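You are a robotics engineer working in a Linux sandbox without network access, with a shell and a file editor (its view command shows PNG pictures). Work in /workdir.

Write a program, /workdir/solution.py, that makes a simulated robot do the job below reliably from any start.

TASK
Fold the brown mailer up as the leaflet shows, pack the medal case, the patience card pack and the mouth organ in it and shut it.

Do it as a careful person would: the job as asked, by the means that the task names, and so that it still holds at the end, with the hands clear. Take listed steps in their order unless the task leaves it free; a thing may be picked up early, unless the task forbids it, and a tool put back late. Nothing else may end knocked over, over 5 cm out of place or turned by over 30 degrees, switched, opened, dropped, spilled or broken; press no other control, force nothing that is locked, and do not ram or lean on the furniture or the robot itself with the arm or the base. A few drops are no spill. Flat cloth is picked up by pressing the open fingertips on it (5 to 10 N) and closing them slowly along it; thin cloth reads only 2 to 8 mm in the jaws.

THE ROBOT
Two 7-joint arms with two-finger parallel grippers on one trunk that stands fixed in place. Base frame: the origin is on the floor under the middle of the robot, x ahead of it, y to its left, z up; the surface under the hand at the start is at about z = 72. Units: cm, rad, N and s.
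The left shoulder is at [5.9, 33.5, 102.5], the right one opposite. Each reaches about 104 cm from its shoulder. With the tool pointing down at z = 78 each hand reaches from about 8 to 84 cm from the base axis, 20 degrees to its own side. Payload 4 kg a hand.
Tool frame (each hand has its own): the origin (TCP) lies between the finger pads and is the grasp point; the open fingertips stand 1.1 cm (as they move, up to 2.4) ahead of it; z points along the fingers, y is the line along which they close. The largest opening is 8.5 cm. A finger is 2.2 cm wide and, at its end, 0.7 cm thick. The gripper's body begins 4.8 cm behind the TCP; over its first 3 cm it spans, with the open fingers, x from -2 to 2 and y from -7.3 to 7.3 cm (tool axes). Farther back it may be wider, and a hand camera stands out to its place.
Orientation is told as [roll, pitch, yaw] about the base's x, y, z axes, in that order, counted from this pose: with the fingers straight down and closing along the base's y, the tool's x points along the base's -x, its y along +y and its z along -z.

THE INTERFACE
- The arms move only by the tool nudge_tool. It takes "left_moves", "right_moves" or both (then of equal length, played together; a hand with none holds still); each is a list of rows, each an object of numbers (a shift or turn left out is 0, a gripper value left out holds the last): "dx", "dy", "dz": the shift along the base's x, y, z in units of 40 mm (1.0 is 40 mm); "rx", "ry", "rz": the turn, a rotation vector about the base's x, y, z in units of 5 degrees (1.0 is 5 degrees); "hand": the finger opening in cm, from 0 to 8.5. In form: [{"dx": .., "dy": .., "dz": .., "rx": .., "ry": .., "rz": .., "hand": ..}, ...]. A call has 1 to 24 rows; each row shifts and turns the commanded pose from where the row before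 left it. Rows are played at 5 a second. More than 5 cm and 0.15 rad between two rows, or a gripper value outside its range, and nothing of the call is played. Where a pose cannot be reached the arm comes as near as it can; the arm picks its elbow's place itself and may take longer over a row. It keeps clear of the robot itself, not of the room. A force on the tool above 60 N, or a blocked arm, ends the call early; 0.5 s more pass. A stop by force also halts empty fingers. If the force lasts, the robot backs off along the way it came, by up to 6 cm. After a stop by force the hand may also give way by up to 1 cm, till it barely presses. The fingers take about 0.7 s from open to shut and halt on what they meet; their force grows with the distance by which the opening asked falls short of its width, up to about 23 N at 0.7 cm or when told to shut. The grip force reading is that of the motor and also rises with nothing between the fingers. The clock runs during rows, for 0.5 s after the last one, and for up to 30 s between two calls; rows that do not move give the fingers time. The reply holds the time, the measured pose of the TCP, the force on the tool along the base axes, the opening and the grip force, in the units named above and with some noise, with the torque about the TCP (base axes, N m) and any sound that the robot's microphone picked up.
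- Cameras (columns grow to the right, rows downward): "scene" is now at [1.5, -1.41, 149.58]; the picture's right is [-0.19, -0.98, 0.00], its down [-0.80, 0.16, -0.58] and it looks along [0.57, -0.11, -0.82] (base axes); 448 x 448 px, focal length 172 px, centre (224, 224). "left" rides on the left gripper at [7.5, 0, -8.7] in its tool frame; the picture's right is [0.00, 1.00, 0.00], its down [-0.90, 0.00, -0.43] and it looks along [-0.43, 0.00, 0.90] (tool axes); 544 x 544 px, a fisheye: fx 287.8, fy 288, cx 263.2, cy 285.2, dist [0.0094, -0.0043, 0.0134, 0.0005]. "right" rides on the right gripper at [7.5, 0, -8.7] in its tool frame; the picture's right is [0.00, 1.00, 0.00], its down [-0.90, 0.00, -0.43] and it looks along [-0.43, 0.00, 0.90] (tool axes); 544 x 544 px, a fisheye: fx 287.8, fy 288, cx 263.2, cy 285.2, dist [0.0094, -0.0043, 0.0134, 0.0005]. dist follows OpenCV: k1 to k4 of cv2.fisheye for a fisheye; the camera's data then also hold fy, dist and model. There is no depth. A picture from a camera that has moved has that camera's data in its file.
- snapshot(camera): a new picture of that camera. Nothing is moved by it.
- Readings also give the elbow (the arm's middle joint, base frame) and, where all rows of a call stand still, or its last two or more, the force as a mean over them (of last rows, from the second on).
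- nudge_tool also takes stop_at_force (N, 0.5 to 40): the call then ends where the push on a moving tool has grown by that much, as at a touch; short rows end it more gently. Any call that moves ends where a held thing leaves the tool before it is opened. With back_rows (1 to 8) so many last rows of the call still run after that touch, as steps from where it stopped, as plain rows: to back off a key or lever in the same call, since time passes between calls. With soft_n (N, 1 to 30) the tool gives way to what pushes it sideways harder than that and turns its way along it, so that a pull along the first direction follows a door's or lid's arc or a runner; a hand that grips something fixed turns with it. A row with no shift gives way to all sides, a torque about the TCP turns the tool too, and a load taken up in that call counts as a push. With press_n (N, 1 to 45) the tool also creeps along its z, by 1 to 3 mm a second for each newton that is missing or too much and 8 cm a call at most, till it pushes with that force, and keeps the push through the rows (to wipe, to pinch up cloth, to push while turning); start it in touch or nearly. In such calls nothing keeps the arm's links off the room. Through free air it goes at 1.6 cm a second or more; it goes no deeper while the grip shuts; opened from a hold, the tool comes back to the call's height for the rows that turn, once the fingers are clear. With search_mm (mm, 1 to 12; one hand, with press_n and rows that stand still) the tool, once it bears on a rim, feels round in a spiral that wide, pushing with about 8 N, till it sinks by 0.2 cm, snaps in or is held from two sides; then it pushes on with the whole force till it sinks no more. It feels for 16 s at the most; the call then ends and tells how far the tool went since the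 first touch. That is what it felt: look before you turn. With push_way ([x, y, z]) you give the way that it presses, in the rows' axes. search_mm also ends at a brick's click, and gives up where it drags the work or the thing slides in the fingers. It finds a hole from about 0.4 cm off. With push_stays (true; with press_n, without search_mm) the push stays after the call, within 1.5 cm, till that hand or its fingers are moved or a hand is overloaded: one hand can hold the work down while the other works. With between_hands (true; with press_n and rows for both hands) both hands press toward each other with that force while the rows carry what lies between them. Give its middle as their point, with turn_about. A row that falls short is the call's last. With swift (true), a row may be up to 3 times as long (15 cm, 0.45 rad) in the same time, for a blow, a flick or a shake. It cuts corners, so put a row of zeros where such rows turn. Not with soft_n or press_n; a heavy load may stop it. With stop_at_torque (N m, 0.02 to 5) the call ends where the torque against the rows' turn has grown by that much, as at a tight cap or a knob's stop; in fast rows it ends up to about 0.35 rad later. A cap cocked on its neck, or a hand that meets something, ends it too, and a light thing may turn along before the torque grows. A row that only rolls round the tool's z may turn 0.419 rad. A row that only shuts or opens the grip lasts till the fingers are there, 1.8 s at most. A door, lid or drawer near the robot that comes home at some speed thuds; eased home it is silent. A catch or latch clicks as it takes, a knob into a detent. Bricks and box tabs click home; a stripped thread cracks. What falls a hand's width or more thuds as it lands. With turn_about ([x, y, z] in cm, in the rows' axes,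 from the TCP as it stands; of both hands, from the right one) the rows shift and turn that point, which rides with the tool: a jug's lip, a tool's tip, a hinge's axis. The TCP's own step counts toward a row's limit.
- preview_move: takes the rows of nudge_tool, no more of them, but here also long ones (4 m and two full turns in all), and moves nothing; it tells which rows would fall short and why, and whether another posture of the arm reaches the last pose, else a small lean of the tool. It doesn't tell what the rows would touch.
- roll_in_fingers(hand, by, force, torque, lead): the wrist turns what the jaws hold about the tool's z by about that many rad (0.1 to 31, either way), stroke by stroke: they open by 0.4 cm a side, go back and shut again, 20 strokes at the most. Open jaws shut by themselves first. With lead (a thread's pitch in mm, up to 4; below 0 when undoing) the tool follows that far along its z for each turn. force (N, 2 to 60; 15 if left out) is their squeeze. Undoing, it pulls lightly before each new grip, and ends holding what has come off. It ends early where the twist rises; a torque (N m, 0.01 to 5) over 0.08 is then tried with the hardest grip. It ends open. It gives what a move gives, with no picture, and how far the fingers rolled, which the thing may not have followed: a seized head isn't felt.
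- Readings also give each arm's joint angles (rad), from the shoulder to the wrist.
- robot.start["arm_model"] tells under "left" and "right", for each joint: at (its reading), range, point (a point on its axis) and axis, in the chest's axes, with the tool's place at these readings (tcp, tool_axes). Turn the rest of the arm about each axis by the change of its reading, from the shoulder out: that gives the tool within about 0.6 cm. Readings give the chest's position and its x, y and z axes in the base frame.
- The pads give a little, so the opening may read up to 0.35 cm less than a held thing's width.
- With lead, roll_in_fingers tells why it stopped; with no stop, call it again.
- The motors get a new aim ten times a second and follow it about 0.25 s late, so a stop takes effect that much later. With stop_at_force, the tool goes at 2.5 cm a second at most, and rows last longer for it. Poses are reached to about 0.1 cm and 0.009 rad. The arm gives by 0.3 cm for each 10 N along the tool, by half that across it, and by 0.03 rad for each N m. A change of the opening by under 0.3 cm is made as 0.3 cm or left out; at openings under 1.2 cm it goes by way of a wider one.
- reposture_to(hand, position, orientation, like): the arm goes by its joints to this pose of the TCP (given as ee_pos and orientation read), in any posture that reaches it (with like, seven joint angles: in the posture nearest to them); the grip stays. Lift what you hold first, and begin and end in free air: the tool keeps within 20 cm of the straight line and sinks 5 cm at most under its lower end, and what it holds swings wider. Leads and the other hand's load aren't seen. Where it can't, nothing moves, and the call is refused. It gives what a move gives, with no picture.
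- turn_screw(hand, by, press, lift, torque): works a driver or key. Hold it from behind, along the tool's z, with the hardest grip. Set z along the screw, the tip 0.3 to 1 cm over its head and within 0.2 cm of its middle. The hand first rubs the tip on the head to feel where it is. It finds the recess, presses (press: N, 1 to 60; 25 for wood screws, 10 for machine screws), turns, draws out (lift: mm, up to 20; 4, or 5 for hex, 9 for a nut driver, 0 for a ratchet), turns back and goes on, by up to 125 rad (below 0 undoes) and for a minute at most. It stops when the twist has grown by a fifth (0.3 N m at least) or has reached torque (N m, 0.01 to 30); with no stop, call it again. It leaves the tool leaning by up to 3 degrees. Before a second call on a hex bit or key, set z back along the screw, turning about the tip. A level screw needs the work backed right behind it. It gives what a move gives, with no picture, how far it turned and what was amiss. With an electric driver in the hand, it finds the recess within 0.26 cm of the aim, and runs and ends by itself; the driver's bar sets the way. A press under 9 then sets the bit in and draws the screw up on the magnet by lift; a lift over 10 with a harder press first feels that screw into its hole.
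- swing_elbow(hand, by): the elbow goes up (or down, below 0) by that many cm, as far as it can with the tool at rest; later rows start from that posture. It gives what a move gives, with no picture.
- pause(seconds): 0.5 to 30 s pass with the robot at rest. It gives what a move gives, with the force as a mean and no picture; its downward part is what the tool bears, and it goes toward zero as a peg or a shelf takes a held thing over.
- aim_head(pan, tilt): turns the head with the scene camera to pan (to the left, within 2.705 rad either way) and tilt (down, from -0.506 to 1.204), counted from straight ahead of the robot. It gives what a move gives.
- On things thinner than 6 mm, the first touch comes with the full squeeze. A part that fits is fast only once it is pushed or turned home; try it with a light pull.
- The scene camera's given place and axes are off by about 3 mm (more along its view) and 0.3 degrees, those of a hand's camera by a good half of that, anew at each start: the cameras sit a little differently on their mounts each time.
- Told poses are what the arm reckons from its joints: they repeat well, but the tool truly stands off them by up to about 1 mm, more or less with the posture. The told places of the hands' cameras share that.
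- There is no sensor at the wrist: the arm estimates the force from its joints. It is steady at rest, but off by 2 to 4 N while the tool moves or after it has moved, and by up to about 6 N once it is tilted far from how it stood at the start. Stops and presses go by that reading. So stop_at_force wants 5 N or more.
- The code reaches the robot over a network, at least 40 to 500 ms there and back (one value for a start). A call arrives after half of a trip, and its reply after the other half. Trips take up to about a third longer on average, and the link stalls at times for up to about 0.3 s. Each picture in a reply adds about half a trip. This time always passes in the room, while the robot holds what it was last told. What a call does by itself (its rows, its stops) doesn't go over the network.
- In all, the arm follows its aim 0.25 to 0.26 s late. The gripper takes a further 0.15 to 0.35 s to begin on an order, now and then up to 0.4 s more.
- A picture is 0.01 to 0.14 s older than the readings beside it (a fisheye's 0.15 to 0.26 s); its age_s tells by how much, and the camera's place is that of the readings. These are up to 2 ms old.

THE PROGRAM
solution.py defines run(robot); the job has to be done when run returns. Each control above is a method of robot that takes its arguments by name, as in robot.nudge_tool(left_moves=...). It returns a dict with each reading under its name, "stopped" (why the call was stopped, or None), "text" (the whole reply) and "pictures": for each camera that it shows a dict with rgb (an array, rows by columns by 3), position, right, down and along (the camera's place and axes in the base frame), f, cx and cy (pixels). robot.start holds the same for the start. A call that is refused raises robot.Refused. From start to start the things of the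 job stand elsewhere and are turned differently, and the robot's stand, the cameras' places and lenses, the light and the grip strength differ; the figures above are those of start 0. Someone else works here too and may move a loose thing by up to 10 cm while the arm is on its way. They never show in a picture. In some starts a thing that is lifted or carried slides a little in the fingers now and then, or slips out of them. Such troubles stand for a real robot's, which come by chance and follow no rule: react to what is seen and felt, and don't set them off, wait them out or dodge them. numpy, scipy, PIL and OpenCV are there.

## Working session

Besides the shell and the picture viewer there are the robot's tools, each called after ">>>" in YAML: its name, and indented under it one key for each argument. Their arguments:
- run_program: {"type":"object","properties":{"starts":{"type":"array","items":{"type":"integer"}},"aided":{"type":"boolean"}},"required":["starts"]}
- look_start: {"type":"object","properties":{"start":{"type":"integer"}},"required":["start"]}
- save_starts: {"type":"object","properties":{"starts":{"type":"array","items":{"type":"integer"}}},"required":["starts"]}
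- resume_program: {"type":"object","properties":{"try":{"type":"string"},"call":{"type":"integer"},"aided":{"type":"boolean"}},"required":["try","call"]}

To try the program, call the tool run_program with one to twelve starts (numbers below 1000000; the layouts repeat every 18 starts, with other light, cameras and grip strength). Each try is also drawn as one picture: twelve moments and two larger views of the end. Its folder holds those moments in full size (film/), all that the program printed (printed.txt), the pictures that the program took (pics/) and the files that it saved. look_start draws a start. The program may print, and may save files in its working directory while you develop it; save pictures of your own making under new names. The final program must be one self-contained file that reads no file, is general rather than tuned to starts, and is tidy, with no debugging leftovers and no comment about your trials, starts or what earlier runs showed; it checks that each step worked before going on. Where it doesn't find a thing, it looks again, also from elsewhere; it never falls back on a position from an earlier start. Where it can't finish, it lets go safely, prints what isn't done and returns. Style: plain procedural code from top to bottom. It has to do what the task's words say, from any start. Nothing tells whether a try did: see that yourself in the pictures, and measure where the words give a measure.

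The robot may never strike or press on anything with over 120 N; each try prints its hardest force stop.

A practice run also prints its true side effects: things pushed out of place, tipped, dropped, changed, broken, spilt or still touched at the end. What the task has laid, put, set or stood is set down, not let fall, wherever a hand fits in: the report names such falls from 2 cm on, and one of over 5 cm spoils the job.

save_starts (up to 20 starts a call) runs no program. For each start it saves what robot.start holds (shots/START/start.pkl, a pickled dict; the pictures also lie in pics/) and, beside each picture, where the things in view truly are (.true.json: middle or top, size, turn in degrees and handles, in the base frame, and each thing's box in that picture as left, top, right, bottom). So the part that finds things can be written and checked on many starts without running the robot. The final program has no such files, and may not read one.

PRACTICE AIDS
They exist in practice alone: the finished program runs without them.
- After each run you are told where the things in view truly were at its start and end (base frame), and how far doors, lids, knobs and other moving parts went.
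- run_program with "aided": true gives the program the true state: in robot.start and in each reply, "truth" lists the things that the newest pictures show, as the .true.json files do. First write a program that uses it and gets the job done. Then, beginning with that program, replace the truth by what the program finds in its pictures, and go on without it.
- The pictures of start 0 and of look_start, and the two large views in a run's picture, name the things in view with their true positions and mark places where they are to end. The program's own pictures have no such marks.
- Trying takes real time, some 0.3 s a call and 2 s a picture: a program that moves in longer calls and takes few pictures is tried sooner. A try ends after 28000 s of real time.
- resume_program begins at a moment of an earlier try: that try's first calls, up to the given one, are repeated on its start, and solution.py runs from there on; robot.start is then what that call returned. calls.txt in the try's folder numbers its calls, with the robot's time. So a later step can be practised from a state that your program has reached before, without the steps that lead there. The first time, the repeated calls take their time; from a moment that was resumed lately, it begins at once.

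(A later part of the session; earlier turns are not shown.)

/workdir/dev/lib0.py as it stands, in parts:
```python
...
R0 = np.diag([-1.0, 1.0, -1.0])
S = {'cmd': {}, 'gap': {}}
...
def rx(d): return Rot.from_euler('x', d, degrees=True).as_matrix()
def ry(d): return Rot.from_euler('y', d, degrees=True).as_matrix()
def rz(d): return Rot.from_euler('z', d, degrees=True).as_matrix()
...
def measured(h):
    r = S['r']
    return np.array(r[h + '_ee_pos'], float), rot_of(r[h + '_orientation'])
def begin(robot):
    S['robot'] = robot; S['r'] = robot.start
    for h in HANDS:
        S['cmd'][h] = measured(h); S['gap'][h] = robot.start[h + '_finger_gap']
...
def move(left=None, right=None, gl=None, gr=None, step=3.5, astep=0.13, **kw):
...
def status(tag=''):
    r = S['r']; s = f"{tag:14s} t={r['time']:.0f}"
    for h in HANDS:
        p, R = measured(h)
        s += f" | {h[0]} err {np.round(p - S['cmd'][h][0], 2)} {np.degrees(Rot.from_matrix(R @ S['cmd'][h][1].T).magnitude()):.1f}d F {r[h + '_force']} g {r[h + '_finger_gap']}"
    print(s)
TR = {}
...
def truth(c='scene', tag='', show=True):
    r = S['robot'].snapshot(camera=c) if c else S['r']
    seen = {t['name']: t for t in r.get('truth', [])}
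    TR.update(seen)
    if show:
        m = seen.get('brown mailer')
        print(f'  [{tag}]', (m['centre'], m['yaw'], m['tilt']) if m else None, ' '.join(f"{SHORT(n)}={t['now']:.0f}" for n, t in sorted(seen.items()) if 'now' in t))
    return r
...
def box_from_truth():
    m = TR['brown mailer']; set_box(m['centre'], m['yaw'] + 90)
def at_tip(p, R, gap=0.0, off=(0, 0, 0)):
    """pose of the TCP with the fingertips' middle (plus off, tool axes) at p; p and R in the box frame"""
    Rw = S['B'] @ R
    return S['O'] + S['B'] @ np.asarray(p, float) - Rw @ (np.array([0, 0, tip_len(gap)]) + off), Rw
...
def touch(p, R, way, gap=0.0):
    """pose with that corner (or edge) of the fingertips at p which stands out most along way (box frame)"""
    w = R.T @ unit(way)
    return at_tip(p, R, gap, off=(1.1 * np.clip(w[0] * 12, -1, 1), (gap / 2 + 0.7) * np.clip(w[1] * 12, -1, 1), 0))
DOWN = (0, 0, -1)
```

View /workdir/pics/grip.png

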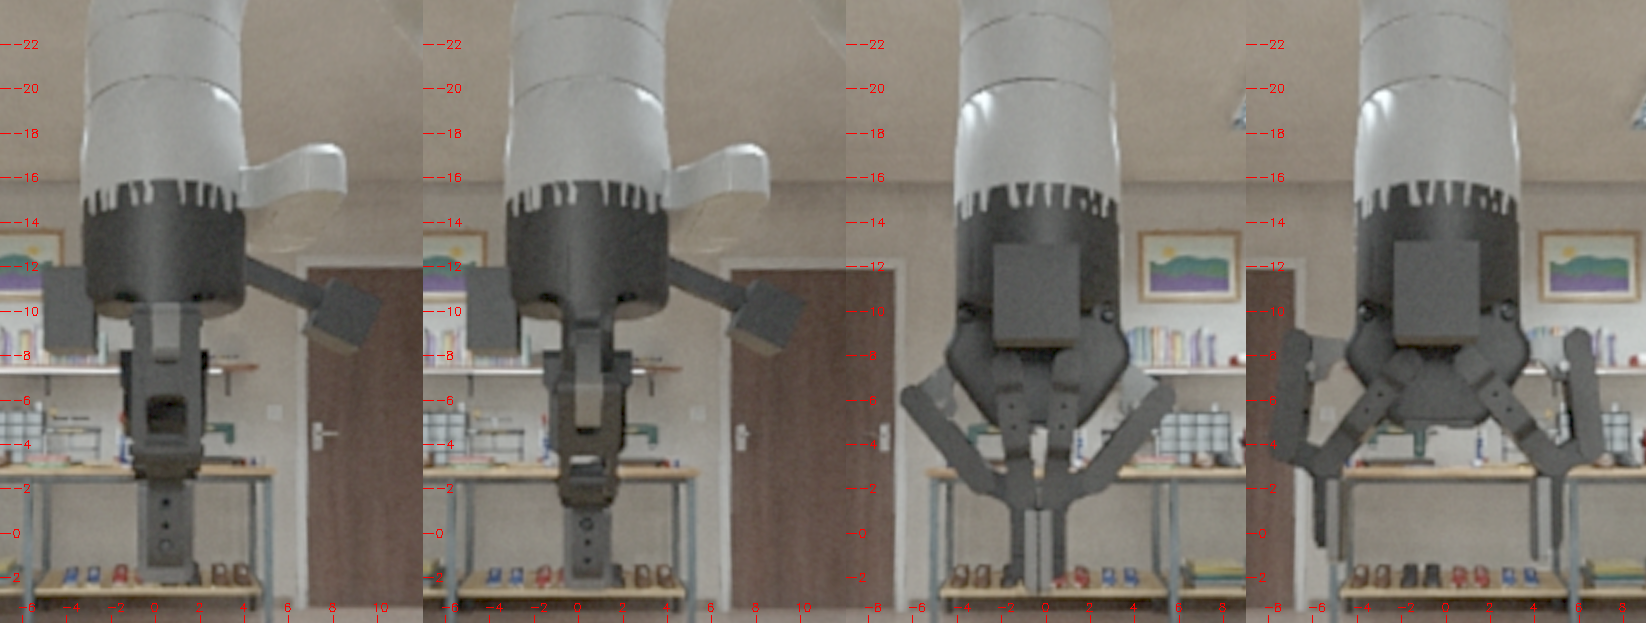

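```bash
cd /workdir; cat dev/lib0.py > solution.py; cat >> solution.py <<'E'
def run(robot):
    begin(robot); truth(None); box_from_truth()
    RL = rx(-25) @ rz(180) @ R0
    g = 6.0
    A = (-1.1, g / 2 + 0.35, 0); B = (-1.1, -g / 2 - 0.35, 0)
    def fa(p, roll, yaw, tilt=0, off=A): return at_tip(p, rz(yaw) @ ry(-tilt) @ rx(roll) @ R0, g, off)
    move(left=[at_tip([3, 0, 15], RL)], right=[fa([-15, -2.2, 15], 0, -7)], gl=0, gr=g)
    move(left=[touch([3, -2, 1], RL, DOWN)], right=[fa([-14.3, -2.2, 1], 0, -7)])
    move(left=[touch([3, -2, -1.1], RL, DOWN)], right=[fa([-14.3, -2.2, 0.0], 0, -7)], step=0.5); status('touch')
    move(right=[fa([-12.1, -2.2, 0], 0, -7)], step=0.5); status(f'x')
    move(right=[fa([-12.0, -2.2, 1.9], 14, -7)], step=0.5); status('lift'); truth(tag='lift')
    move(right=[fa([-12.0, -2.2, 1.9], 14, 0), fa([-12.8, -2.2, 1.9], 14, 7)], astep=0.05); status('over'); truth(tag='over')
    move(right=[fa([-11.5, -8.8, 1.5], 14, 7, 35, B)], step=0.4); status('tilt'); truth(tag='tilt')
    def arc2(a, r, tilt): return at_tip([-5.9 - r * np.cos(np.radians(a)), -4, 0.15 + r * np.sin(np.radians(a))], ry(-tilt) @ R0, g, off=(-1.1, 0, 0))
    move(right=[arc2(20, 5.8, 45)], step=0.5); status('under'); truth(tag='under')
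    if TR['brown mailer front wall']['now'] < 10: return
    prev = 20
    for a in (30, 60, 90, 110, 130):
        move(right=[arc2(b, 5.8, 45) for b in np.arange(prev, a + 1, 5)]); status(f'arc {a}'); truth(tag=f'at {a}')
        back = max(15, a - 55)
        move(right=[arc2(b, 5.8, 45) for b in np.arange(a, back - 1, -5)]); truth(tag=f'released {back}')
        prev = back
    robot.pause(seconds=20); truth(tag='20 s later')
E
```

```text
(no output)
```

>>> run_program:
  starts: [10]
  aided: true

```text
start 10: the program ran to its end; ended at 20 s after 13 calls; force stops 0; side effects: post box is still touched; picture: runs/014_start10/film.png
truly, at the start (base frame, cm): brown mailer middle [57.8, 9.6, 72.1], turned -71.0 degrees; medal case middle [61.2, -31.9, 74.0], turned 115.0 degrees; brown mailer inside top [58.2, 9.7, 72.3], turned -71.0 degrees; patience card pack middle [70.0, -27.6, 74.0], turned 101.0 degrees; mouth organ middle [79.1, -24.7, 74.1], turned 117.0 degrees; brown mailer left outer wall middle [53.5, 22.3, 72.1], turned to -0.0 degrees (shut 90.0, open 0.0); yellow job board middle [70.2, -28.1, 72.6], turned 111.0 degrees; brown mailer left front ear middle [45.0, 18.0, 72.1], turned to -0.0 degrees (shut 90.0, open 0.0); brown mailer front wall middle [48.8, 6.5, 72.1], turned to 0.0 degrees (shut 90.0, open 0.0); brown mailer left wall top middle [52.2, 26.1, 72.1], turned to 0.0 degrees (shut 90.0, open 0.0); brown mailer left back ear middle [62.8, 24.1, 72.1], turned to 0.0 degrees (shut 90.0, open 0.0); brown mailer back wall middle [66.9, 12.6, 72.1], turned to -0.0 degrees (shut 90.0, open 0.0); brown mailer left inner wall middle [50.9, 29.8, 72.1], turned to 0.0 degrees (shut 90.0, open 0.0); brown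 mailer right front ear middle [52.9, -5.0, 72.1], turned to -0.0 degrees (shut 90.0, open 0.0); brown mailer right outer wall middle [62.2, -3.2, 72.1], turned to -0.0 degrees (shut 90.0, open 0.0); brown mailer right inner wall middle [64.8, -10.7, 72.1], turned to 0.0 degrees (shut 90.0, open 0.0)
truly, at the end (base frame, cm): brown mailer middle [58.9, 9.8, 72.1], turned -71.0 degrees; medal case middle [61.2, -31.9, 74.0], turned 115.0 degrees; brown mailer inside top [59.3, 10.0, 72.3], turned -71.0 degrees; patience card pack middle [70.0, -27.6, 74.0], turned 101.0 degrees; mouth organ middle [79.1, -24.7, 74.1], turned 117.0 degrees; brown mailer front wall middle [49.9, 6.7, 72.2], turned to 0.5 degrees (shut 90.0, open 0.0); brown mailer back wall middle [67.9, 13.0, 72.2], turned to 0.0 degrees (shut 90.0, open 0.0); brown mailer right front ear middle [54.0, -4.7, 72.2], turned to 0.0 degrees (shut 90.0, open 0.0); brown mailer right outer wall middle [63.3, -2.9, 72.1], turned to 0.0 degrees (shut 90.0, open 0.0); brown mailer right back ear middle [71.8, 1.5, 72.2], turned to 0.1 degrees (shut 90.0, open 0.0); brown mailer left outer wall middle [54.4, 22.6, 72.2], turned to 0.2 degrees (shut 90.0, open 0.0); brown mailer left back ear middle [63.7, 24.4, 72.2], turned to 0.0 degrees (shut 90.0, open 0.0); brown mailer right wall top middle [64.7, -6.7, 72.2], turned to 0.0 degrees (shut 90.0, open 0.0); brown mailer lid middle [76.8, 16.1, 72.2], turned to -0.0 degrees (shut 90.0, open 0.0); brown mailer left front ear middle [46.0, 18.2, 72.2], turned to 0.0 degrees (shut 90.0, open 0.0); brown mailer right lid wing middle [80.5, 5.3, 72.2], turned to 0.0 degrees (shut 90.0, open 0.0)
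truly, parts that move: brown mailer left outer wall turns from 90 (shut) to 0 (open) degrees: -0 at the start, -0 to 0.3 on the way, 0.2 at the end; brown mailer left front ear turns from 90 (shut) to 0 (open) degrees: -0 at the start, -0 to -0 on the way, 0 at the end; brown mailer front wall turns from 90 (shut) to 0 (open) degrees: 0 at the start, 0 to 0.5 on the way, 0.5 at the end; brown mailer left wall top turns from 90 (shut) to 0 (open) degrees: 0 at the start, 0 to 0 on the way, 0 at the end; brown mailer left back ear turns from 90 (shut) to 0 (open) degrees: 0 at the start, 0 to 0 on the way, 0 at the end; brown mailer back wall turns from 90 (shut) to 0 (open) degrees: -0 at the start, -0 to -0 on the way, 0 at the end; brown mailer left inner wall turns from 90 (shut) to 0 (open) degrees: 0 at the start, 0 to 0 on the way, 0 at the end; brown mailer right front ear turns from 90 (shut) to 0 (open) degrees: -0 at the start, -0 to -0 on the way, 0 at the end
```

```bash
cd /workdir; cat $(ls -d runs/* | tail -1)/log.txt | sed -E 's/ (L[A-Z]*|R[A-Z]*|BW)=-?0//g' | cut -c1-1200
```

```text
  [] ([57.8, 9.6, 72.1], -71.0, 0) FW=0
touch          t=10 | l err [0.13 0.04 1.12] 0.5d F [-5.6, 2.4, 16.9] g 0.0 | r err [ 0.06 -0.09 -0.01] 0.3d F [0.5, -1.7, 0.8] g 6.05
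x              t=12 | l err [0.44 0.06 1.13] 0.9d F [-1.3, 1.9, 15.6] g 0.0 | r err [-0.38 -0.11 -0.  ] 0.6d F [-8.1, -4.3, 1.0] g 6.05
lift           t=14 | l err [0.51 0.05 1.12] 1.0d F [0.7, 1.2, 14.9] g 0.0 | r err [-0.02 -0.02 -0.12] 0.3d F [-1.0, -1.8, -0.4] g 6.05
  [lift] ([58.6, 9.7, 72.1], -72.0, 0) FW=0
over           t=16 | l err [0.54 0.05 1.12] 1.0d F [1.0, 1.0, 14.4] g 0.0 | r err [-0.27 -0.23 -0.19] 0.6d F [-5.7, -4.9, -1.2] g 6.05
  [over] ([58.6, 9.7, 72.1], -71.0, 0) FW=-0
tilt           t=18 | l err [0.62 0.15 1.12] 1.0d F [1.7, 2.0, 11.4] g 0.0 | r err [ 0.15 -0.02 -0.04] 0.3d F [1.2, -1.9, 0.4] g 6.05
  [tilt] ([58.9, 9.8, 72.1], -71.0, 0) FW=0
under          t=20 | l err [0.61 0.15 1.13] 1.0d F [1.9, 1.8, 10.9] g 0.0 | r err [ 0.06 -0.12 -0.07] 0.3d F [0.3, -0.2, -0.1] g 6.05
  [under] ([58.9, 9.8, 72.1], -71.0, 0) FW=0
```

```bash
cd /workdir; cat dev/lib0.py > solution.py; cat >> solution.py <<'E'
def run(robot):
    begin(robot); truth(None); box_from_truth()
    RL = rx(-25) @ rz(180) @ R0
    move(left=[at_tip([3, 0, 15], RL)], right=[at_tip([-11, -22, 10], R0)], gl=0, gr=0)
    for g in (0, 3, 6, 8.5):
        move(right=[at_tip([-9, -22, 2], R0, g)], gr=g)
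        move(right=[at_tip([-9, -22, -0.4], R0, g)], step=0.5); status(f'gap {g}')
        move(right=[at_tip([-9, -22, 2], R0, g)])
    g = 6.0
    A = (-1.1, g / 2 + 0.35, 0); B = (-1.1, -g / 2 - 0.35, 0)
    F = rz(90)
    def fa(p, roll, yaw, tilt=0, off=A): return at_tip(F @ p, F @ rz(yaw) @ ry(-tilt) @ rx(roll) @ R0, g, off)
    move(right=[fa([-26.5, 3.2, 5], 0, -7)], gr=g)
    move(left=[touch([0, -2, 1], RL, DOWN)], right=[fa([-26.5, 3.2, 1], 0, -7)])
    move(left=[touch([0, -2, -1.1], RL, DOWN)], right=[fa([-26.5, 3.2, -0.2], 0, -7)], step=0.5); status('touch')
    move(right=[fa([-24.4, 3.2, -0.2], 0, -7)], step=0.5); status(f'x')
    for z in (0.5, 1.0, 2.0):
        move(right=[fa([-24.4 + z * 0.1, 3.2, z], z * 8, -7)], step=0.5); status('lift'); truth(tag='lift')
    truth('right')
E
```

```text
(no output)
```

>>> run_program:
  starts: [10]
  aided: true

```text
start 10: the program ran to its end; ended at 34 s after 25 calls; force stops 0; side effects: post box is still touched; post box right inner is still touched; picture: runs/015_start10/film.png
truly, at the start (base frame, cm): brown mailer middle [57.8, 9.6, 72.1], turned -71.0 degrees; medal case middle [61.2, -31.9, 74.0], turned 115.0 degrees; brown mailer inside top [58.2, 9.7, 72.3], turned -71.0 degrees; patience card pack middle [70.0, -27.6, 74.0], turned 101.0 degrees; mouth organ middle [79.1, -24.7, 74.1], turned 117.0 degrees; brown mailer left outer wall middle [53.5, 22.3, 72.1], turned to -0.0 degrees (shut 90.0, open 0.0); yellow job board middle [70.2, -28.1, 72.6], turned 111.0 degrees; brown mailer left front ear middle [45.0, 18.0, 72.1], turned to -0.0 degrees (shut 90.0, open 0.0); brown mailer front wall middle [48.8, 6.5, 72.1], turned to 0.0 degrees (shut 90.0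, open 0.0); brown mailer left wall top middle [52.2, 26.1, 72.1], turned to 0.0 degrees (shut 90.0, open 0.0); brown mailer left back ear middle [62.8, 24.1, 72.1], turned to 0.0 degrees (shut 90.0, open 0.0); brown mailer back wall middle [66.9, 12.6, 72.1], turned to -0.0 degrees (shut 90.0, open 0.0); brown mailer left inner wall middle [50.9, 29.8, 72.1], turned to 0.0 degrees (shut 90.0, open 0.0); brown mailer right front ear middle [52.9, -5.0, 72.1], turned to -0.0 degrees (shut 90.0, open 0.0); brown mailer right outer wall middle [62.2, -3.2, 72.1], turned to -0.0 degrees (shut 90.0, open 0.0); brown mailer right inner wall middle [64.8, -10.7, 72.1], turned to 0.0 degrees (shut 90.0, open 0.0)
truly, at the end (base frame, cm): brown mailer middle [57.9, 9.7, 72.1], turned -71.0 degrees; medal case middle [61.2, -31.9, 74.0], turned 115.0 degrees; brown mailer inside top [58.3, 9.8, 72.3], turned -71.0 degrees; patience card pack middle [70.0, -27.6, 74.0], turned 101.0 degrees; mouth organ middle [79.1, -24.7, 74.1], turned 117.0 degrees; brown mailer right inner wall middle [64.7, -10.5, 73.1], turned to 7.4 degrees (shut 90.0, open 0.0); brown mailer right wall top middle [63.5, -6.9, 72.2], turned to 7.0 degrees (shut 90.0, open 0.0); brown mailer back wall middle [67.0, 12.7, 72.1], turned to 0.0 degrees (shut 90.0, open 0.0); brown mailer front wall middle [48.9, 6.6, 72.2], turned to 0.1 degrees (shut 90.0, open 0.0); brown mailer right outer wall middle [62.2, -3.1, 72.1], turned to 0.0 degrees (shut 90.0, open 0.0); yellow job board middle [70.2, -28.1, 72.6], turned 111.0 degrees; brown mailer right back ear middle [70.7, 1.2, 72.2], turned to 0.0 degrees (shut 90.0, open 0.0); brown mailer right front ear middle [52.9, -4.8, 72.2], turned to 0.0 degrees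 (shut 90.0, open 0.0); brown mailer left outer wall middle [53.6, 22.5, 72.2], turned to 0.0 degrees (shut 90.0, open 0.0); brown mailer left back ear middle [63.0, 24.2, 72.2], turned to 0.0 degrees (shut 90.0, open 0.0); brown mailer left front ear middle [45.1, 18.2, 72.2], turned to 0.0 degrees (shut 90.0, open 0.0)
truly, parts that move: brown mailer left outer wall turns from 90 (shut) to 0 (open) degrees: -0 at the start, -0 to -0 on the way, 0 at the end; brown mailer left front ear turns from 90 (shut) to 0 (open) degrees: -0 at the start, -0 to -0 on the way, 0 at the end; brown mailer front wall turns from 90 (shut) to 0 (open) degrees: 0 at the start, 0 to 0.1 on the way, 0.1 at the end; brown mailer left wall top turns from 90 (shut) to 0 (open) degrees: 0 at the start, 0 to 0 on the way, 0 at the end; brown mailer left back ear turns from 90 (shut) to 0 (open) degrees: 0 at the start, 0 to 0 on the way, 0 at the end; brown mailer back wall turns from 90 (shut) to 0 (open) degrees: -0 at the start, -0 to -0 on the way, 0 at the end; brown mailer left inner wall turns from 90 (shut) to 0 (open) degrees: 0 at the start, 0 to 0 on the way, 0 at the end; brown mailer right front ear turns from 90 (shut) to 0 (open) degrees: -0 at the start, -0 to -0 on the way, 0 at the end
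```

```bash
cd /workdir; cat $(ls -d runs/* | tail -1)/log.txt | sed -E 's/ ([A-Z]*)=-?0//g' | cut -c1-1200
```

```text
  [] ([57.8, 9.6, 72.1], -71.0, 0)
gap 0          t=10 | l err [0.03 0.05 0.06] 0.1d F [0.4, 0.6, 0.0] g 0.0 | r err [0.03 0.04 0.39] 0.1d F [-2.8, -3.0, 10.1] g 0.0
gap 3          t=14 | l err [0.03 0.05 0.06] 0.1d F [0.3, 0.3, -0.9] g 0.0 | r err [0.05 0.09 0.4 ] 0.1d F [-2.7, -0.6, 9.5] g 3.0
gap 6          t=18 | l err [0.03 0.05 0.06] 0.1d F [0.5, 1.4, -0.5] g 0.0 | r err [0.05 0.06 0.37] 0.2d F [-3.3, -3.1, 8.5] g 6.05
gap 8.5        t=22 | l err [0.03 0.05 0.06] 0.1d F [0.4, 0.9, -0.5] g 0.0 | r err [0.05 0.13 0.37] 0.3d F [-3.3, -2.8, 10.2] g 8.57
touch          t=29 | l err [0.08 0.08 1.12] 0.4d F [-4.3, 5.0, 17.1] g 0.0 | r err [0.   0.06 0.21] 0.1d F [-0.5, -1.9, 3.7] g 6.0
x              t=30 | l err [0.08 0.08 1.12] 0.4d F [-4.4, 5.1, 17.3] g 0.0 | r err [ 0.32 -0.83  0.23] 0.7d F [3.4, -12.3, 4.4] g 6.0
lift           t=32 | l err [0.11 0.1  1.12] 0.5d F [-5.1, 4.1, 17.7] g 0.0 | r err [ 0.17 -0.82 -0.02] 0.7d F [3.3, -12.0, 1.7] g 6.0
  [lift] ([57.9, 9.6, 72.1], -71.0, 0) RIW=2 RWT=2
lift           t=33 | l err [0.12 0.11 1.12] 0.5d F [-4.4, 3.3, 17.2] g 0.0 | r err [ 0.18 -0.8  -0.05] 0.7d F [1.5, -11.7, 1.1] g 6.0
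  [lift] ([57.9, 9.6, 72.1], -71.0, 0) RIW=4 RWT=3
lift           t=34 | l err [0.16 0.11 1.11] 0.5d F [-5.1, 4.1, 18.3] g 0.0 | r err [ 0.14 -0.64  0.02] 0.5d F [2.1, -10.8, 0.4] g 6.0
  [lift] ([57.9, 9.7, 72.1], -71.0, 0) RIW=7 RWT=7
  [] ([57.9, 9.7, 72.1], -71.0, 0) RIW=7 RWT=7
```

```bash
cd /workdir; cat dev/lib0.py > solution.py; cat >> solution.py <<'E'
def run(robot):
    begin(robot); truth(None); box_from_truth()
    RL = rx(-35) @ rz(180) @ R0
    g = 6.0
    A = (-1.1, g / 2 + 0.35, 0); B = (-1.1, -g / 2 - 0.35, 0)
    F = rz(90)
    def fa(p, roll, yaw, tilt=0, off=A): return at_tip(F @ p, F @ rz(yaw) @ ry(-tilt) @ rx(roll) @ R0, g, off)
    move(left=[at_tip([0, 0, 15], RL)], right=[fa([-26.5, 3.2, 5], 0, -7)], gl=0, gr=g)
    move(left=[touch([0, -1, 1], RL, DOWN)], right=[fa([-26.5, 3.2, 1], 0, -7)])
    move(left=[touch([0, -1, -0.9], RL, DOWN)], right=[fa([-26.5, 3.2, -0.2], 0, -7)], step=0.5); status('touch')
    move(right=[fa([-24.5, 3.2, -0.2], 0, -7), fa([-24.5, 3.2, 0.2], 0, -7), fa([-24.2, 3.2, 2.0], 16, -7), fa([-24.3, 3.2, 2.1], 16, 0, 10), fa([-24.8, 3.2, 2.1], 16, 6, 45)], step=0.5); status('over'); truth(tag='over')
    def arc2(a, r, tilt): return at_tip(F @ [-9.82 - r * np.cos(np.radians(a)), 0, 0.15 + r * np.sin(np.radians(a))], F @ ry(-tilt) @ R0, g, off=(-1.1, 0, 0))
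    move(right=[arc2(10, 12.5, 50)], step=0.5); status('under'); truth(tag='under')
    prev = 10
    for a in (30, 60, 90, 115):
        move(right=[arc2(b, 11.5, 50) for b in np.arange(prev, a + 1, 5)]); status(f'arc {a}'); truth(tag=f'at {a}')
        back = max(10, a - 55)
        move(right=[arc2(b, 11.5, 50) for b in np.arange(a, back - 1, -5)]); truth(tag=f'released {back}')
        prev = back
    robot.pause(seconds=20); truth(tag='20 s later')
    move(right=[arc2(b, 11.5, 50) for b in np.arange(prev, 116, 5)]); truth(tag=f'at 115'); robot.pause(seconds=20)
    move(right=[arc2(b, 11.5, 50) for b in np.arange(115, 59, -5)]); truth(tag=f'released after 20 s')
E
```

```text
(no output)
```

>>> run_program:
  starts: [10]
  aided: true

```text
start 10: the program crashed; ended at 14 s after 5 calls; force stops 0; side effects: post box is still touched; post box right inner is still touched; picture: runs/016_start10/film.png
truly, at the start (base frame, cm): brown mailer middle [57.8, 9.6, 72.1], turned -71.0 degrees; medal case middle [61.2, -31.9, 74.0], turned 115.0 degrees; brown mailer inside top [58.2, 9.7, 72.3], turned -71.0 degrees; patience card pack middle [70.0, -27.6, 74.0], turned 101.0 degrees; mouth organ middle [79.1, -24.7, 74.1], turned 117.0 degrees; brown mailer left outer wall middle [53.5, 22.3, 72.1], turned to -0.0 degrees (shut 90.0, open 0.0); yellow job board middle [70.2, -28.1, 72.6], turned 111.0 degrees; brown mailer left front ear middle [45.0, 18.0, 72.1], turned to -0.0 degrees (shut 90.0, open 0.0); brown mailer front wall middle [48.8, 6.5, 72.1], turned to 0.0 degrees (shut 90.0, open 0.0); brown mailer left wall top middle [52.2, 26.1, 72.1], turned to 0.0 degrees (shut 90.0, open 0.0); brown mailer left back ear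 middle [62.8, 24.1, 72.1], turned to 0.0 degrees (shut 90.0, open 0.0); brown mailer back wall middle [66.9, 12.6, 72.1], turned to -0.0 degrees (shut 90.0, open 0.0); brown mailer left inner wall middle [50.9, 29.8, 72.1], turned to 0.0 degrees (shut 90.0, open 0.0); brown mailer right front ear middle [52.9, -5.0, 72.1], turned to -0.0 degrees (shut 90.0, open 0.0); brown mailer right outer wall middle [62.2, -3.2, 72.1], turned to -0.0 degrees (shut 90.0, open 0.0); brown mailer right inner wall middle [64.8, -10.7, 72.1], turned to 0.0 degrees (shut 90.0, open 0.0)
truly, at the end (base frame, cm): brown mailer middle [57.9, 9.7, 72.1], turned -71.0 degrees; medal case middle [61.2, -31.9, 74.0], turned 115.0 degrees; brown mailer inside top [58.3, 9.9, 72.3], turned -71.0 degrees; patience card pack middle [70.0, -27.6, 74.0], turned 101.0 degrees; mouth organ middle [79.1, -24.7, 74.1], turned 117.0 degrees; brown mailer right inner wall middle [64.7, -10.3, 74.1], turned to 7.2 degrees (shut 90.0, open 0.0); brown mailer right wall top middle [63.5, -6.8, 72.8], turned to 7.4 degrees (shut 90.0, open 0.0); brown mailer front wall middle [48.9, 6.7, 72.2], turned to 0.1 degrees (shut 90.0, open 0.0); brown mailer back wall middle [67.0, 12.8, 72.1], turned to 0.0 degrees (shut 90.0, open 0.0); brown mailer right outer wall middle [62.2, -3.0, 72.4], turned to 4.6 degrees (shut 90.0, open 0.0); brown mailer left outer wall middle [53.6, 22.5, 72.2], turned to 0.0 degrees (shut 90.0, open 0.0); yellow job board middle [70.2, -28.1, 72.6], turned 111.0 degrees; brown mailer right front ear middle [52.9, -4.8, 72.2], turned to 0.0 degrees (shut 90.0, open 0.0); brown mailer right back ear middle [70.7, 1.3, 72.2], turned to 0.0 degrees (shut 90.0, open 0.0); brown mailer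 left front ear middle [45.1, 18.2, 72.2], turned to 0.0 degrees (shut 90.0, open 0.0); brown mailer left back ear middle [62.9, 24.3, 72.2], turned to 0.0 degrees (shut 90.0, open 0.0)
truly, parts that move: brown mailer left outer wall turns from 90 (shut) to 0 (open) degrees: -0 at the start, -0 to -0 on the way, 0 at the end; brown mailer left front ear turns from 90 (shut) to 0 (open) degrees: -0 at the start, -0 to -0 on the way, 0 at the end; brown mailer front wall turns from 90 (shut) to 0 (open) degrees: 0 at the start, 0 to 0.1 on the way, 0.1 at the end; brown mailer left wall top turns from 90 (shut) to 0 (open) degrees: 0 at the start, 0 to 0 on the way, 0 at the end; brown mailer left back ear turns from 90 (shut) to 0 (open) degrees: 0 at the start, 0 to 0 on the way, 0 at the end; brown mailer back wall turns from 90 (shut) to 0 (open) degrees: -0 at the start, -0 to -0 on the way, 0 at the end; brown mailer left inner wall turns from 90 (shut) to 0 (open) degrees: 0 at the start, 0 to 0 on the way, 0 at the end; brown mailer right front ear turns from 90 (shut) to 0 (open) degrees: -0 at the start, -0 to -0 on the way, 0 at the end
Traceback (most recent call last):
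  File "solution.py", line 117, in run
    move(right=[fa([-24.5, 3.2, -0.2], 0, -7), fa([-24.5, 3.2, 0.2], 0, -7), fa([-24.2, 3.2, 2.0], 16, -7), fa([-24.3, 3.2, 2.1], 16, 0, 10), fa([-24.8, 3.2, 2.1], 16, 6, 45)], step=0.5); status('over'); truth(tag='over')
    ~~~~^^^^^^^^^^^^^^^^^^^^^^^^^^^^^^^^^^^^^^^^^^^^^^^^^^^^^^^^^^^^^^^^^^^^^^^^^^^^^^^^^^^^^^^^^^^^^^^^^^^^^^^^^^^^^^^^^^^^^^^^^^^^^^^^^^^^^^^^^^^^^^^^^^^^^^^^^^^^^^^^^^^^^^^^^^^^^^^^^^
  File "solution.py", line 68, in move
    if 'out of reach' in r['text']: print(r['text']); raise RuntimeError('out of reach')
                                                      ^^^^^^^^^^^^^^^^^^^^^^^^^^^^^^^^^^
RuntimeError: out of reach
```

```bash
cd /workdir; cat $(ls -d runs/* | tail -1)/log.txt | sed -E 's/ ([A-Z]*)=-?0//g' | cut -c1-1200
```

```text
  [] ([57.8, 9.6, 72.1], -71.0, 0)
touch          t=10 | l err [0.02 0.02 0.88] 0.4d F [-5.2, 3.6, 15.6] g 0.0 | r err [0.11 0.1  0.19] 0.3d F [-0.8, -1.5, 3.6] g 6.07
NOTE ['right hand out of reach, approached as far as the arm can: row 13 (row 13: joint 4 at its end (1 is at the shoulder); short by 0.2 cm and 0.07 rad)']
time: 13.9
left_ee_pos: [57.97, 9.53, 74.37]
left_orientation: [0.614, 0.007, -2.81]
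left_force: [-4.8, 4.3, 15.5]
left_ft_torque: [-0.06, -0.08, -0.05]
left_finger_gap: 0.0
left_finger_force: 27.1
left_joint angles: [-0.15, 0.983, -0.456, 1.784, -0.85, 0.246, 0.419]
left_elbow: [40.4, 38.78, 125.99]
right_ee_pos: [66.9, -14.58, 74.77]
right_orientation: [0.283, -0.349, 1.925]
right_force: [2.4, -3.9, 2.6]
right_ft_torque: [0.01, -0.14, -0.1]
right_finger_gap: 6.12
right_finger_force: 1.5
right_joint angles: [0.171, 1.545, 0.497, 0.04, -0.784, 1.908, -1.367]
right_elbow: [47.59, -26.4, 103.29]
right hand out of reach, approached as far as the arm can: row 13 (row 13: joint 4 at its end (1 is at the shoulder); short by 0.2 cm and 0.07 rad)
right joints allow a turn about the tool's z of: [1.745, -4.363]
chest position: [-0.05, -0.01, 102.5]
chest axes: [[1.0, 0.0, 0.0004], [0.0, 1.0, 0.0], [-0.0004, 0.0, 1.0]]
head pan, tilt: [-0.045, 0.883]
```

```bash
cd /workdir; python3 - <<'E'
s=open('solution.py').read()
s=s.replace("def fa(p, roll, yaw, tilt=0, off=A): return at_tip(F @ p, F @ rz(yaw) @ ry(-tilt) @ rx(roll) @ R0, g, off)","def fa(p, roll, yaw, tilt=0, off=B): return at_tip(F @ (np.array(p) * [1, -1, 1]), F @ rz(-yaw) @ ry(-tilt) @ rx(-roll) @ R0, g, off)")
s=s.replace("F @ ry(-tilt) @ R0, g, off=(-1.1, 0, 0))","F @ ry(-tilt) @ R0, g, off=(-1.1, 0, 0))")
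open('solution.py','w').write(s)
E
```

```text
(no output)
```

>>> run_program:
  starts: [10]
  aided: true

```text
start 10: the program ran to its end; ended at 90 s after 31 calls; force stops 0; side effects: post box is still touched; picture: runs/017_start10/film.png
truly, at the start (base frame, cm): brown mailer middle [57.8, 9.6, 72.1], turned -71.0 degrees; medal case middle [61.2, -31.9, 74.0], turned 115.0 degrees; brown mailer inside top [58.2, 9.7, 72.3], turned -71.0 degrees; patience card pack middle [70.0, -27.6, 74.0], turned 101.0 degrees; mouth organ middle [79.1, -24.7, 74.1], turned 117.0 degrees; brown mailer left outer wall middle [53.5, 22.3, 72.1], turned to -0.0 degrees (shut 90.0, open 0.0); yellow job board middle [70.2, -28.1, 72.6], turned 111.0 degrees; brown mailer left front ear middle [45.0, 18.0, 72.1], turned to -0.0 degrees (shut 90.0, open 0.0); brown mailer front wall middle [48.8, 6.5, 72.1], turned to 0.0 degrees (shut 90.0, open 0.0); brown mailer left wall top middle [52.2, 26.1, 72.1], turned to 0.0 degrees (shut 90.0, open 0.0); brown mailer left back ear middle [62.8, 24.1, 72.1], turned to 0.0 degrees (shut 90.0, open 0.0); brown mailer back wall middle [66.9, 12.6, 72.1], turned to -0.0 degrees (shut 90.0, open 0.0); brown mailer left inner wall middle [50.9, 29.8, 72.1], turned to 0.0 degrees (shut 90.0, open 0.0); brown mailer right front ear middle [52.9, -5.0, 72.1], turned to -0.0 degrees (shut 90.0, open 0.0); brown mailer right outer wall middle [62.2, -3.2, 72.1], turned to -0.0 degrees (shut 90.0, open 0.0); brown mailer right inner wall middle [64.8, -10.7, 72.1], turned to 0.0 degrees (shut 90.0, open 0.0)
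truly, at the end (base frame, cm): brown mailer middle [57.9, 9.5, 72.1], turned -71.0 degrees; medal case middle [61.2, -31.9, 74.0], turned 115.0 degrees; brown mailer inside top [58.3, 9.7, 72.3], turned -71.0 degrees; patience card pack middle [73.8, -26.3, 74.0], turned 91.0 degrees; mouth organ middle [79.1, -24.7, 74.1], turned 117.0 degrees; brown mailer right inner wall middle [62.6, -4.1, 82.8], turned to 1.4 degrees (shut 90.0, open 0.0); brown mailer right wall top middle [62.1, -2.7, 79.1], turned to 1.4 degrees (shut 90.0, open 0.0); brown mailer right outer wall middle [61.6, -1.2, 75.5], turned to 65.8 degrees (shut 90.0, open 0.0); brown mailer front wall middle [48.9, 6.4, 72.1], turned to 0.0 degrees (shut 90.0, open 0.0); brown mailer back wall middle [67.0, 12.6, 72.1], turned to 0.0 degrees (shut 90.0, open 0.0); brown mailer left outer wall middle [53.5, 22.3, 72.1], turned to 0.0 degrees (shut 90.0, open 0.0); brown mailer right back ear middle [70.8, 1.1, 72.1], turned to 0.0 degrees (shut 90.0, open 0.0); brown mailer right front ear middle [53.0, -5.0, 72.2], turned to 0.0 degrees (shut 90.0, open 0.0); brown mailer left back ear middle [62.9, 24.1, 72.2], turned to 0.0 degrees (shut 90.0, open 0.0); brown mailer left front ear middle [45.1, 18.0, 72.2], turned to 0.0 degrees (shut 90.0, open 0.0); brown mailer left wall top middle [52.3, 26.1, 72.2], turned to -0.0 degrees (shut 90.0, open 0.0)
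truly, parts that move: brown mailer left outer wall turns from 90 (shut) to 0 (open) degrees: -0 at the start, -0 to -0 on the way, 0 at the end; brown mailer left front ear turns from 90 (shut) to 0 (open) degrees: -0 at the start, -0 to -0 on the way, 0 at the end; brown mailer front wall turns from 90 (shut) to 0 (open) degrees: 0 at the start, 0 to 0 on the way, 0 at the end; brown mailer left wall top turns from 90 (shut) to 0 (open) degrees: 0 at the start, 0 to 0 on the way, -0 at the end; brown mailer left back ear turns from 90 (shut) to 0 (open) degrees: 0 at the start, 0 to 0 on the way, 0 at the end; brown mailer back wall turns from 90 (shut) to 0 (open) degrees: -0 at the start, -0 to -0 on the way, 0 at the end; brown mailer left inner wall turns from 90 (shut) to 0 (open) degrees: 0 at the start, 0 to 0 on the way, 0 at the end; brown mailer right front ear turns from 90 (shut) to 0 (open) degrees: -0 at the start, -0 to -0 on the way, 0 at the end
```

```bash
cd /workdir; cat $(ls -d runs/* | tail -1)/log.txt | sed -E 's/ ([A-Z]*)=-?0//g' | cut -c1-1200
```

```text
  [] ([57.8, 9.6, 72.1], -71.0, 0)
touch          t=10 | l err [-0.    0.04  0.88] 0.4d F [-4.5, 4.1, 15.4] g 0.0 | r err [0.12 0.18 0.19] 0.2d F [-0.7, -1.5, 4.2] g 6.07
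over           t=14 | l err [0.02 0.05 0.88] 0.4d F [-4.3, 4.5, 15.6] g 0.0 | r err [0.06 0.13 0.08] 0.3d F [-2.3, -3.0, 3.9] g 6.24
  [over] ([57.9, 9.6, 72.1], -71.0, 0) RIW=5 ROW=7 RWT=6
under          t=16 | l err [0.02 0.05 0.88] 0.4d F [-4.6, 4.2, 15.7] g 0.0 | r err [ 0.04  0.14 -0.16] 0.4d F [-2.6, -3.3, -2.6] g 6.05
  [under] ([57.9, 9.6, 72.1], -71.0, 0) RIW=6 ROW=11 RWT=6
arc 30         t=17 | l err [0.03 0.05 0.88] 0.4d F [-4.3, 4.0, 15.0] g 0.0 | r err [ 0.15  0.03 -0.02] 0.2d F [0.5, -4.9, -0.8] g 6.05
  [at 30] ([57.9, 9.6, 72.1], -71.0, 0) RIW=7 ROW=26 RWT=8
  [released 10] ([57.9, 9.6, 72.1], -71.0, 0) RIW=11 ROW=7 RWT=11
arc 60         t=22 | l err [0.04 0.05 0.88] 0.4d F [-4.0, 3.8, 15.1] g 0.0 | r err [ 0.06  0.2  -0.09] 0.1d F [-1.9, -3.6, -2.2] g 6.05
  [at 60] ([57.9, 9.6, 72.1], -71.0, 0) RIW=4 ROW=59 RWT=5
  [released 10] ([57.9, 9.6, 72.1], -71.0, 0) RIW=1 ROW=26 RWT=1
arc 90         t=30 | l err [0.05 0.03 0.88] 0.4d F [-4.0, 3.7, 15.0] g 0.0 | r err [ 0.03  0.26 -0.1 ] 0.2d F [0.6, -3.2, -1.1] g 6.05
  [at 90] ([57.9, 9.6, 72.1], -71.0, 0) RIW=3 ROW=90 RWT=4
  [released 35] ([57.9, 9.6, 72.1], -71.0, 0) RIW=1 ROW=42 RWT=1
arc 115        t=38 | l err [0.05 0.03 0.91] 0.4d F [-3.7, 3.4, 15.0] g 0.0 | r err [ 0.05  0.21 -0.06] 0.1d F [-1.3, -2.6, -1.0] g 6.05
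  [at 115] ([57.9, 9.6, 72.1], -71.0, 0) RIW=2 ROW=115 RWT=3
  [released 60] ([57.9, 9.6, 72.1], -71.0, 0) RIW=2 ROW=61 RWT=2
  [20 s later] ([57.9, 9.5, 72.1], -71.0, 0) RIW=2 ROW=61 RWT=2
  [at 115] ([57.9, 9.5, 72.1], -71.0, 0) RIW=2 ROW=116 RWT=2
  [released after 20 s] ([57.9, 9.5, 72.1], -71.0, 0) RIW=1 ROW=66 RWT=1
```

```bash
cd /workdir; cat dev/lib0.py > solution.py; cat >> solution.py <<'E'
def run(robot):
    begin(robot); truth('scene'); box_from_truth()
    RL = rx(-35) @ rz(180) @ R0
    g = 6.0
    F = rz(90)
    p, R = S['cmd']['left']
    move(left=[(p + [0, 0, 3], R)]); S['cmd']['left'] = measured('left')
    move(left=[touch([0, 8, 1], RL, DOWN)])
    move(left=[touch([0, 8, -0.9], RL, DOWN)], step=0.5); status('touch')
    def arc2(a, r, tilt): return at_tip(F @ [-9.82 - r * np.cos(np.radians(a)), 0, 0.15 + r * np.sin(np.radians(a))], F @ ry(-tilt) @ R0, g, off=(-1.1, 0, 0))
    def rr(b): return np.interp(b, [60, 120], [11.5, 6.5])
    prev = 60
    for a in (140, 160, 170, 176):
        move(right=[arc2(b, rr(b), 50) for b in np.linspace(prev, a, 15)]); status(f'arc {a}'); truth(tag=f'at {a}')
        back = 65
        move(right=[arc2(b, rr(b), 50) for b in np.linspace(a, back, 15)]); truth(tag=f'released {back}')
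        prev = back
    robot.pause(seconds=20); truth(tag='20 s later')
    move(right=[arc2(b, rr(b), 50) for b in np.linspace(prev, 176, 15)]); truth(tag=f'at 176'); robot.pause(seconds=20)
    move(right=[arc2(b, rr(b), 50) for b in np.linspace(176, back, 15)]); truth(tag=f'released after 20 s')
    robot.pause(seconds=30); truth(tag='30 s later')
E
```

```text
(no output)
```

>>> resume_program:
  try: "017_start10"
  call: 24
  aided: true

```text
start 10: the program ran to its end; ended at 152 s after 29 calls; force stops 0; side effects: post box is still touched; post box right side is still touched; picture: runs/018_start10/film.png
truly, at the start (base frame, cm): brown mailer middle [57.8, 9.6, 72.1], turned -71.0 degrees; medal case middle [61.2, -31.9, 74.0], turned 115.0 degrees; brown mailer inside top [58.2, 9.7, 72.3], turned -71.0 degrees; patience card pack middle [70.0, -27.6, 74.0], turned 101.0 degrees; mouth organ middle [79.1, -24.7, 74.1], turned 117.0 degrees; brown mailer left outer wall middle [53.5, 22.3, 72.1], turned to -0.0 degrees (shut 90.0, open 0.0); yellow job board middle [70.2, -28.1, 72.6], turned 111.0 degrees; brown mailer left front ear middle [45.0, 18.0, 72.1], turned to -0.0 degrees (shut 90.0, open 0.0); brown mailer front wall middle [48.8, 6.5, 72.1], turned to 0.0 degrees (shut 90.0, open 0.0); brown mailer left wall top middle [52.2, 26.1, 72.1], turned to 0.0 degrees (shut 90.0, open 0.0); brown mailer left back ear middle [62.8, 24.1, 72.1], turned to 0.0 degrees (shut 90.0, open 0.0); brown mailer back wall middle [66.9, 12.6, 72.1], turned to -0.0 degrees (shut 90.0, open 0.0); brown mailer left inner wall middle [50.9, 29.8, 72.1], turned to 0.0 degrees (shut 90.0, open 0.0); brown mailer right front ear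 middle [52.9, -5.0, 72.1], turned to -0.0 degrees (shut 90.0, open 0.0); brown mailer right outer wall middle [62.2, -3.2, 72.1], turned to -0.0 degrees (shut 90.0, open 0.0); brown mailer right inner wall middle [64.8, -10.7, 72.1], turned to 0.0 degrees (shut 90.0, open 0.0)
truly, at the end (base frame, cm): brown mailer middle [57.8, 13.5, 72.1], turned -73.0 degrees; medal case middle [61.2, -31.9, 74.0], turned 115.0 degrees; brown mailer inside top [58.2, 13.6, 72.3], turned -73.0 degrees; patience card pack middle [73.8, -26.3, 74.0], turned 91.0 degrees; mouth organ middle [79.1, -24.7, 74.1], turned 117.0 degrees; brown mailer right outer wall middle [60.3, 5.3, 75.6], turned to 108.7 degrees (shut 90.0, open 0.0); brown mailer right wall top middle [60.0, 6.5, 79.4], turned to 0.3 degrees (shut 90.0, open 0.0); brown mailer right inner wall middle [59.6, 7.7, 83.1], turned to 0.3 degrees (shut 90.0, open 0.0); brown mailer left outer wall middle [53.8, 26.4, 72.2], turned to 0.0 degrees (shut 90.0, open 0.0); brown mailer right front ear middle [52.4, -0.9, 72.2], turned to 0.3 degrees (shut 90.0, open 0.0); brown mailer front wall middle [48.7, 10.7, 72.2], turned to 0.0 degrees (shut 90.0, open 0.0); brown mailer left front ear middle [45.2, 22.3, 72.2], turned to 0.3 degrees (shut 90.0, open 0.0); brown mailer right back ear middle [70.4, 4.7, 72.2], turned to 0.3 degrees (shut 90.0, open 0.0); brown mailer back wall middle [66.9, 16.4, 72.1], turned to -0.0 degrees (shut 90.0, open 0.0); brown mailer left wall top middle [52.6, 30.2, 72.2], turned to -0.1 degrees (shut 90.0, open 0.0); brown mailer left back ear middle [63.2, 27.9, 72.2], turned to 0.4 degrees (shut 90.0, open 0.0)
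truly, parts that move: brown mailer left outer wall turns from 90 (shut) to 0 (open) degrees: -0 at the start, -0 to 0.3 on the way, 0 at the end; brown mailer left front ear turns from 90 (shut) to 0 (open) degrees: -0 at the start, -0 to 0.4 on the way, 0.3 at the end; brown mailer front wall turns from 90 (shut) to 0 (open) degrees: 0 at the start, 0 to 0 on the way, 0 at the end; brown mailer left wall top turns from 90 (shut) to 0 (open) degrees: 0 at the start, -0.1 to 0 on the way, -0.1 at the end; brown mailer left back ear turns from 90 (shut) to 0 (open) degrees: 0 at the start, 0 to 0.5 on the way, 0.4 at the end; brown mailer back wall turns from 90 (shut) to 0 (open) degrees: -0 at the start, -0 to -0 on the way, -0 at the end; brown mailer left inner wall turns from 90 (shut) to 0 (open) degrees: 0 at the start, 0 to 0 on the way, -0 at the end; brown mailer right front ear turns from 90 (shut) to 0 (open) degrees: -0 at the start, -0 to 0.3 on the way, 0.3 at the end
```

```bash
cd /workdir; cat $(ls -d runs/* | tail -1)/log.txt | sed -E 's/ ([A-Z]*)=-?0//g' | cut -c1-1200; tail -9 runs/017_start10/calls.txt
```

```text
  [] ([57.9, 9.6, 72.1], -71.0, 0) RIW=2 ROW=61 RWT=2
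touch          t=45 | l err [0.01 0.05 0.87] 0.6d F [-2.7, 1.4, 15.7] g 0.0 | r err [ 0.   -0.01  0.01] 0.0d F [-0.7, -1.6, -0.1] g 6.05
arc 140        t=50 | l err [0.02 0.05 0.87] 0.6d F [-3.0, 1.8, 16.6] g 0.0 | r err [ 0.17 -0.17  0.16] 0.3d F [-1.2, -9.1, 7.2] g 6.79
  [at 140] ([57.9, 9.6, 72.1], -71.0, 0) RIW=1 ROW=141 RWT=1
STOPPED stopped in row 5 (right hand): the held thing left the tool; the commanded pose is now the measured one
  [released 65] ([57.9, 9.6, 72.1], -71.0, 0) RIW=1 ROW=121 RWT=1
arc 160        t=56 | l err [0.02 0.03 1.  ] 0.7d F [3.0, 0.2, 1.1] g 0.0 | r err [ 0.66 -0.46  2.08] 0.4d F [-3.2, -13.5, 29.2] g 6.19
  [at 160] ([58.0, 10.3, 72.1], -71.0, 0) RIW=1 ROW=142 RWT=1
STOPPED stopped in row 6 (right hand): the held thing left the tool; the commanded pose is now the measured one
  [released 65] ([57.9, 10.3, 72.1], -71.0, 0) RIW=1 ROW=126 RWT=1
arc 170        t=64 | l err [-0.04  0.02  1.02] 0.6d F [0.4, -1.4, -2.2] g 0.0 | r err [ 0.6  -0.32  2.82] 0.9d F [-4.9, -14.3, 38.2] g 6.31
  [at 170] ([58.0, 11.2, 72.1], -72.0, 0) ROW=143
STOPPED stopped in row 7 (right hand): the held thing left the tool; the commanded pose is now the measured one
  [released 65] ([58.0, 11.3, 72.1], -72.0, 0) ROW=122
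arc 176        t=70 | l err [-0.05  0.03  1.08] 0.6d F [0.5, -1.0, -2.2] g 0.0 | r err [ 0.62 -0.26  3.06] 1.0d F [-7.6, -15.3, 43.4] g 6.36
  [at 176] ([58.1, 12.0, 72.1], -72.0, 0) ROW=142
STOPPED stopped in row 7 (right hand): the held thing left the tool; the commanded pose is now the measured one
  [released 65] ([58.0, 12.5, 72.1], -72.0, 0) ROW=111
  [20 s later] ([57.9, 12.7, 72.1], -72.0, 0) ROW=111
  [at 176] ([57.9, 12.8, 72.1], -72.0, 0) ROW=142
STOPPED stopped in row 6 (right hand): the held thing left the tool; the commanded pose is now the measured one
  [released after 20 s] ([57.8, 13.4, 72.2], -72.0, 0) ROW=110
  [30 s later] ([57.8, 13.5, 72.1], -73.0, 0) ROW=109
23 41.0 s nudge_tool
24 41.2 s snapshot
25 61.9 s pause
26 62.1 s snapshot
27 65.2 s nudge_tool
28 65.4 s snapshot
29 86.1 s pause
30 89.2 s nudge_tool
31 89.3 s snapshot
```

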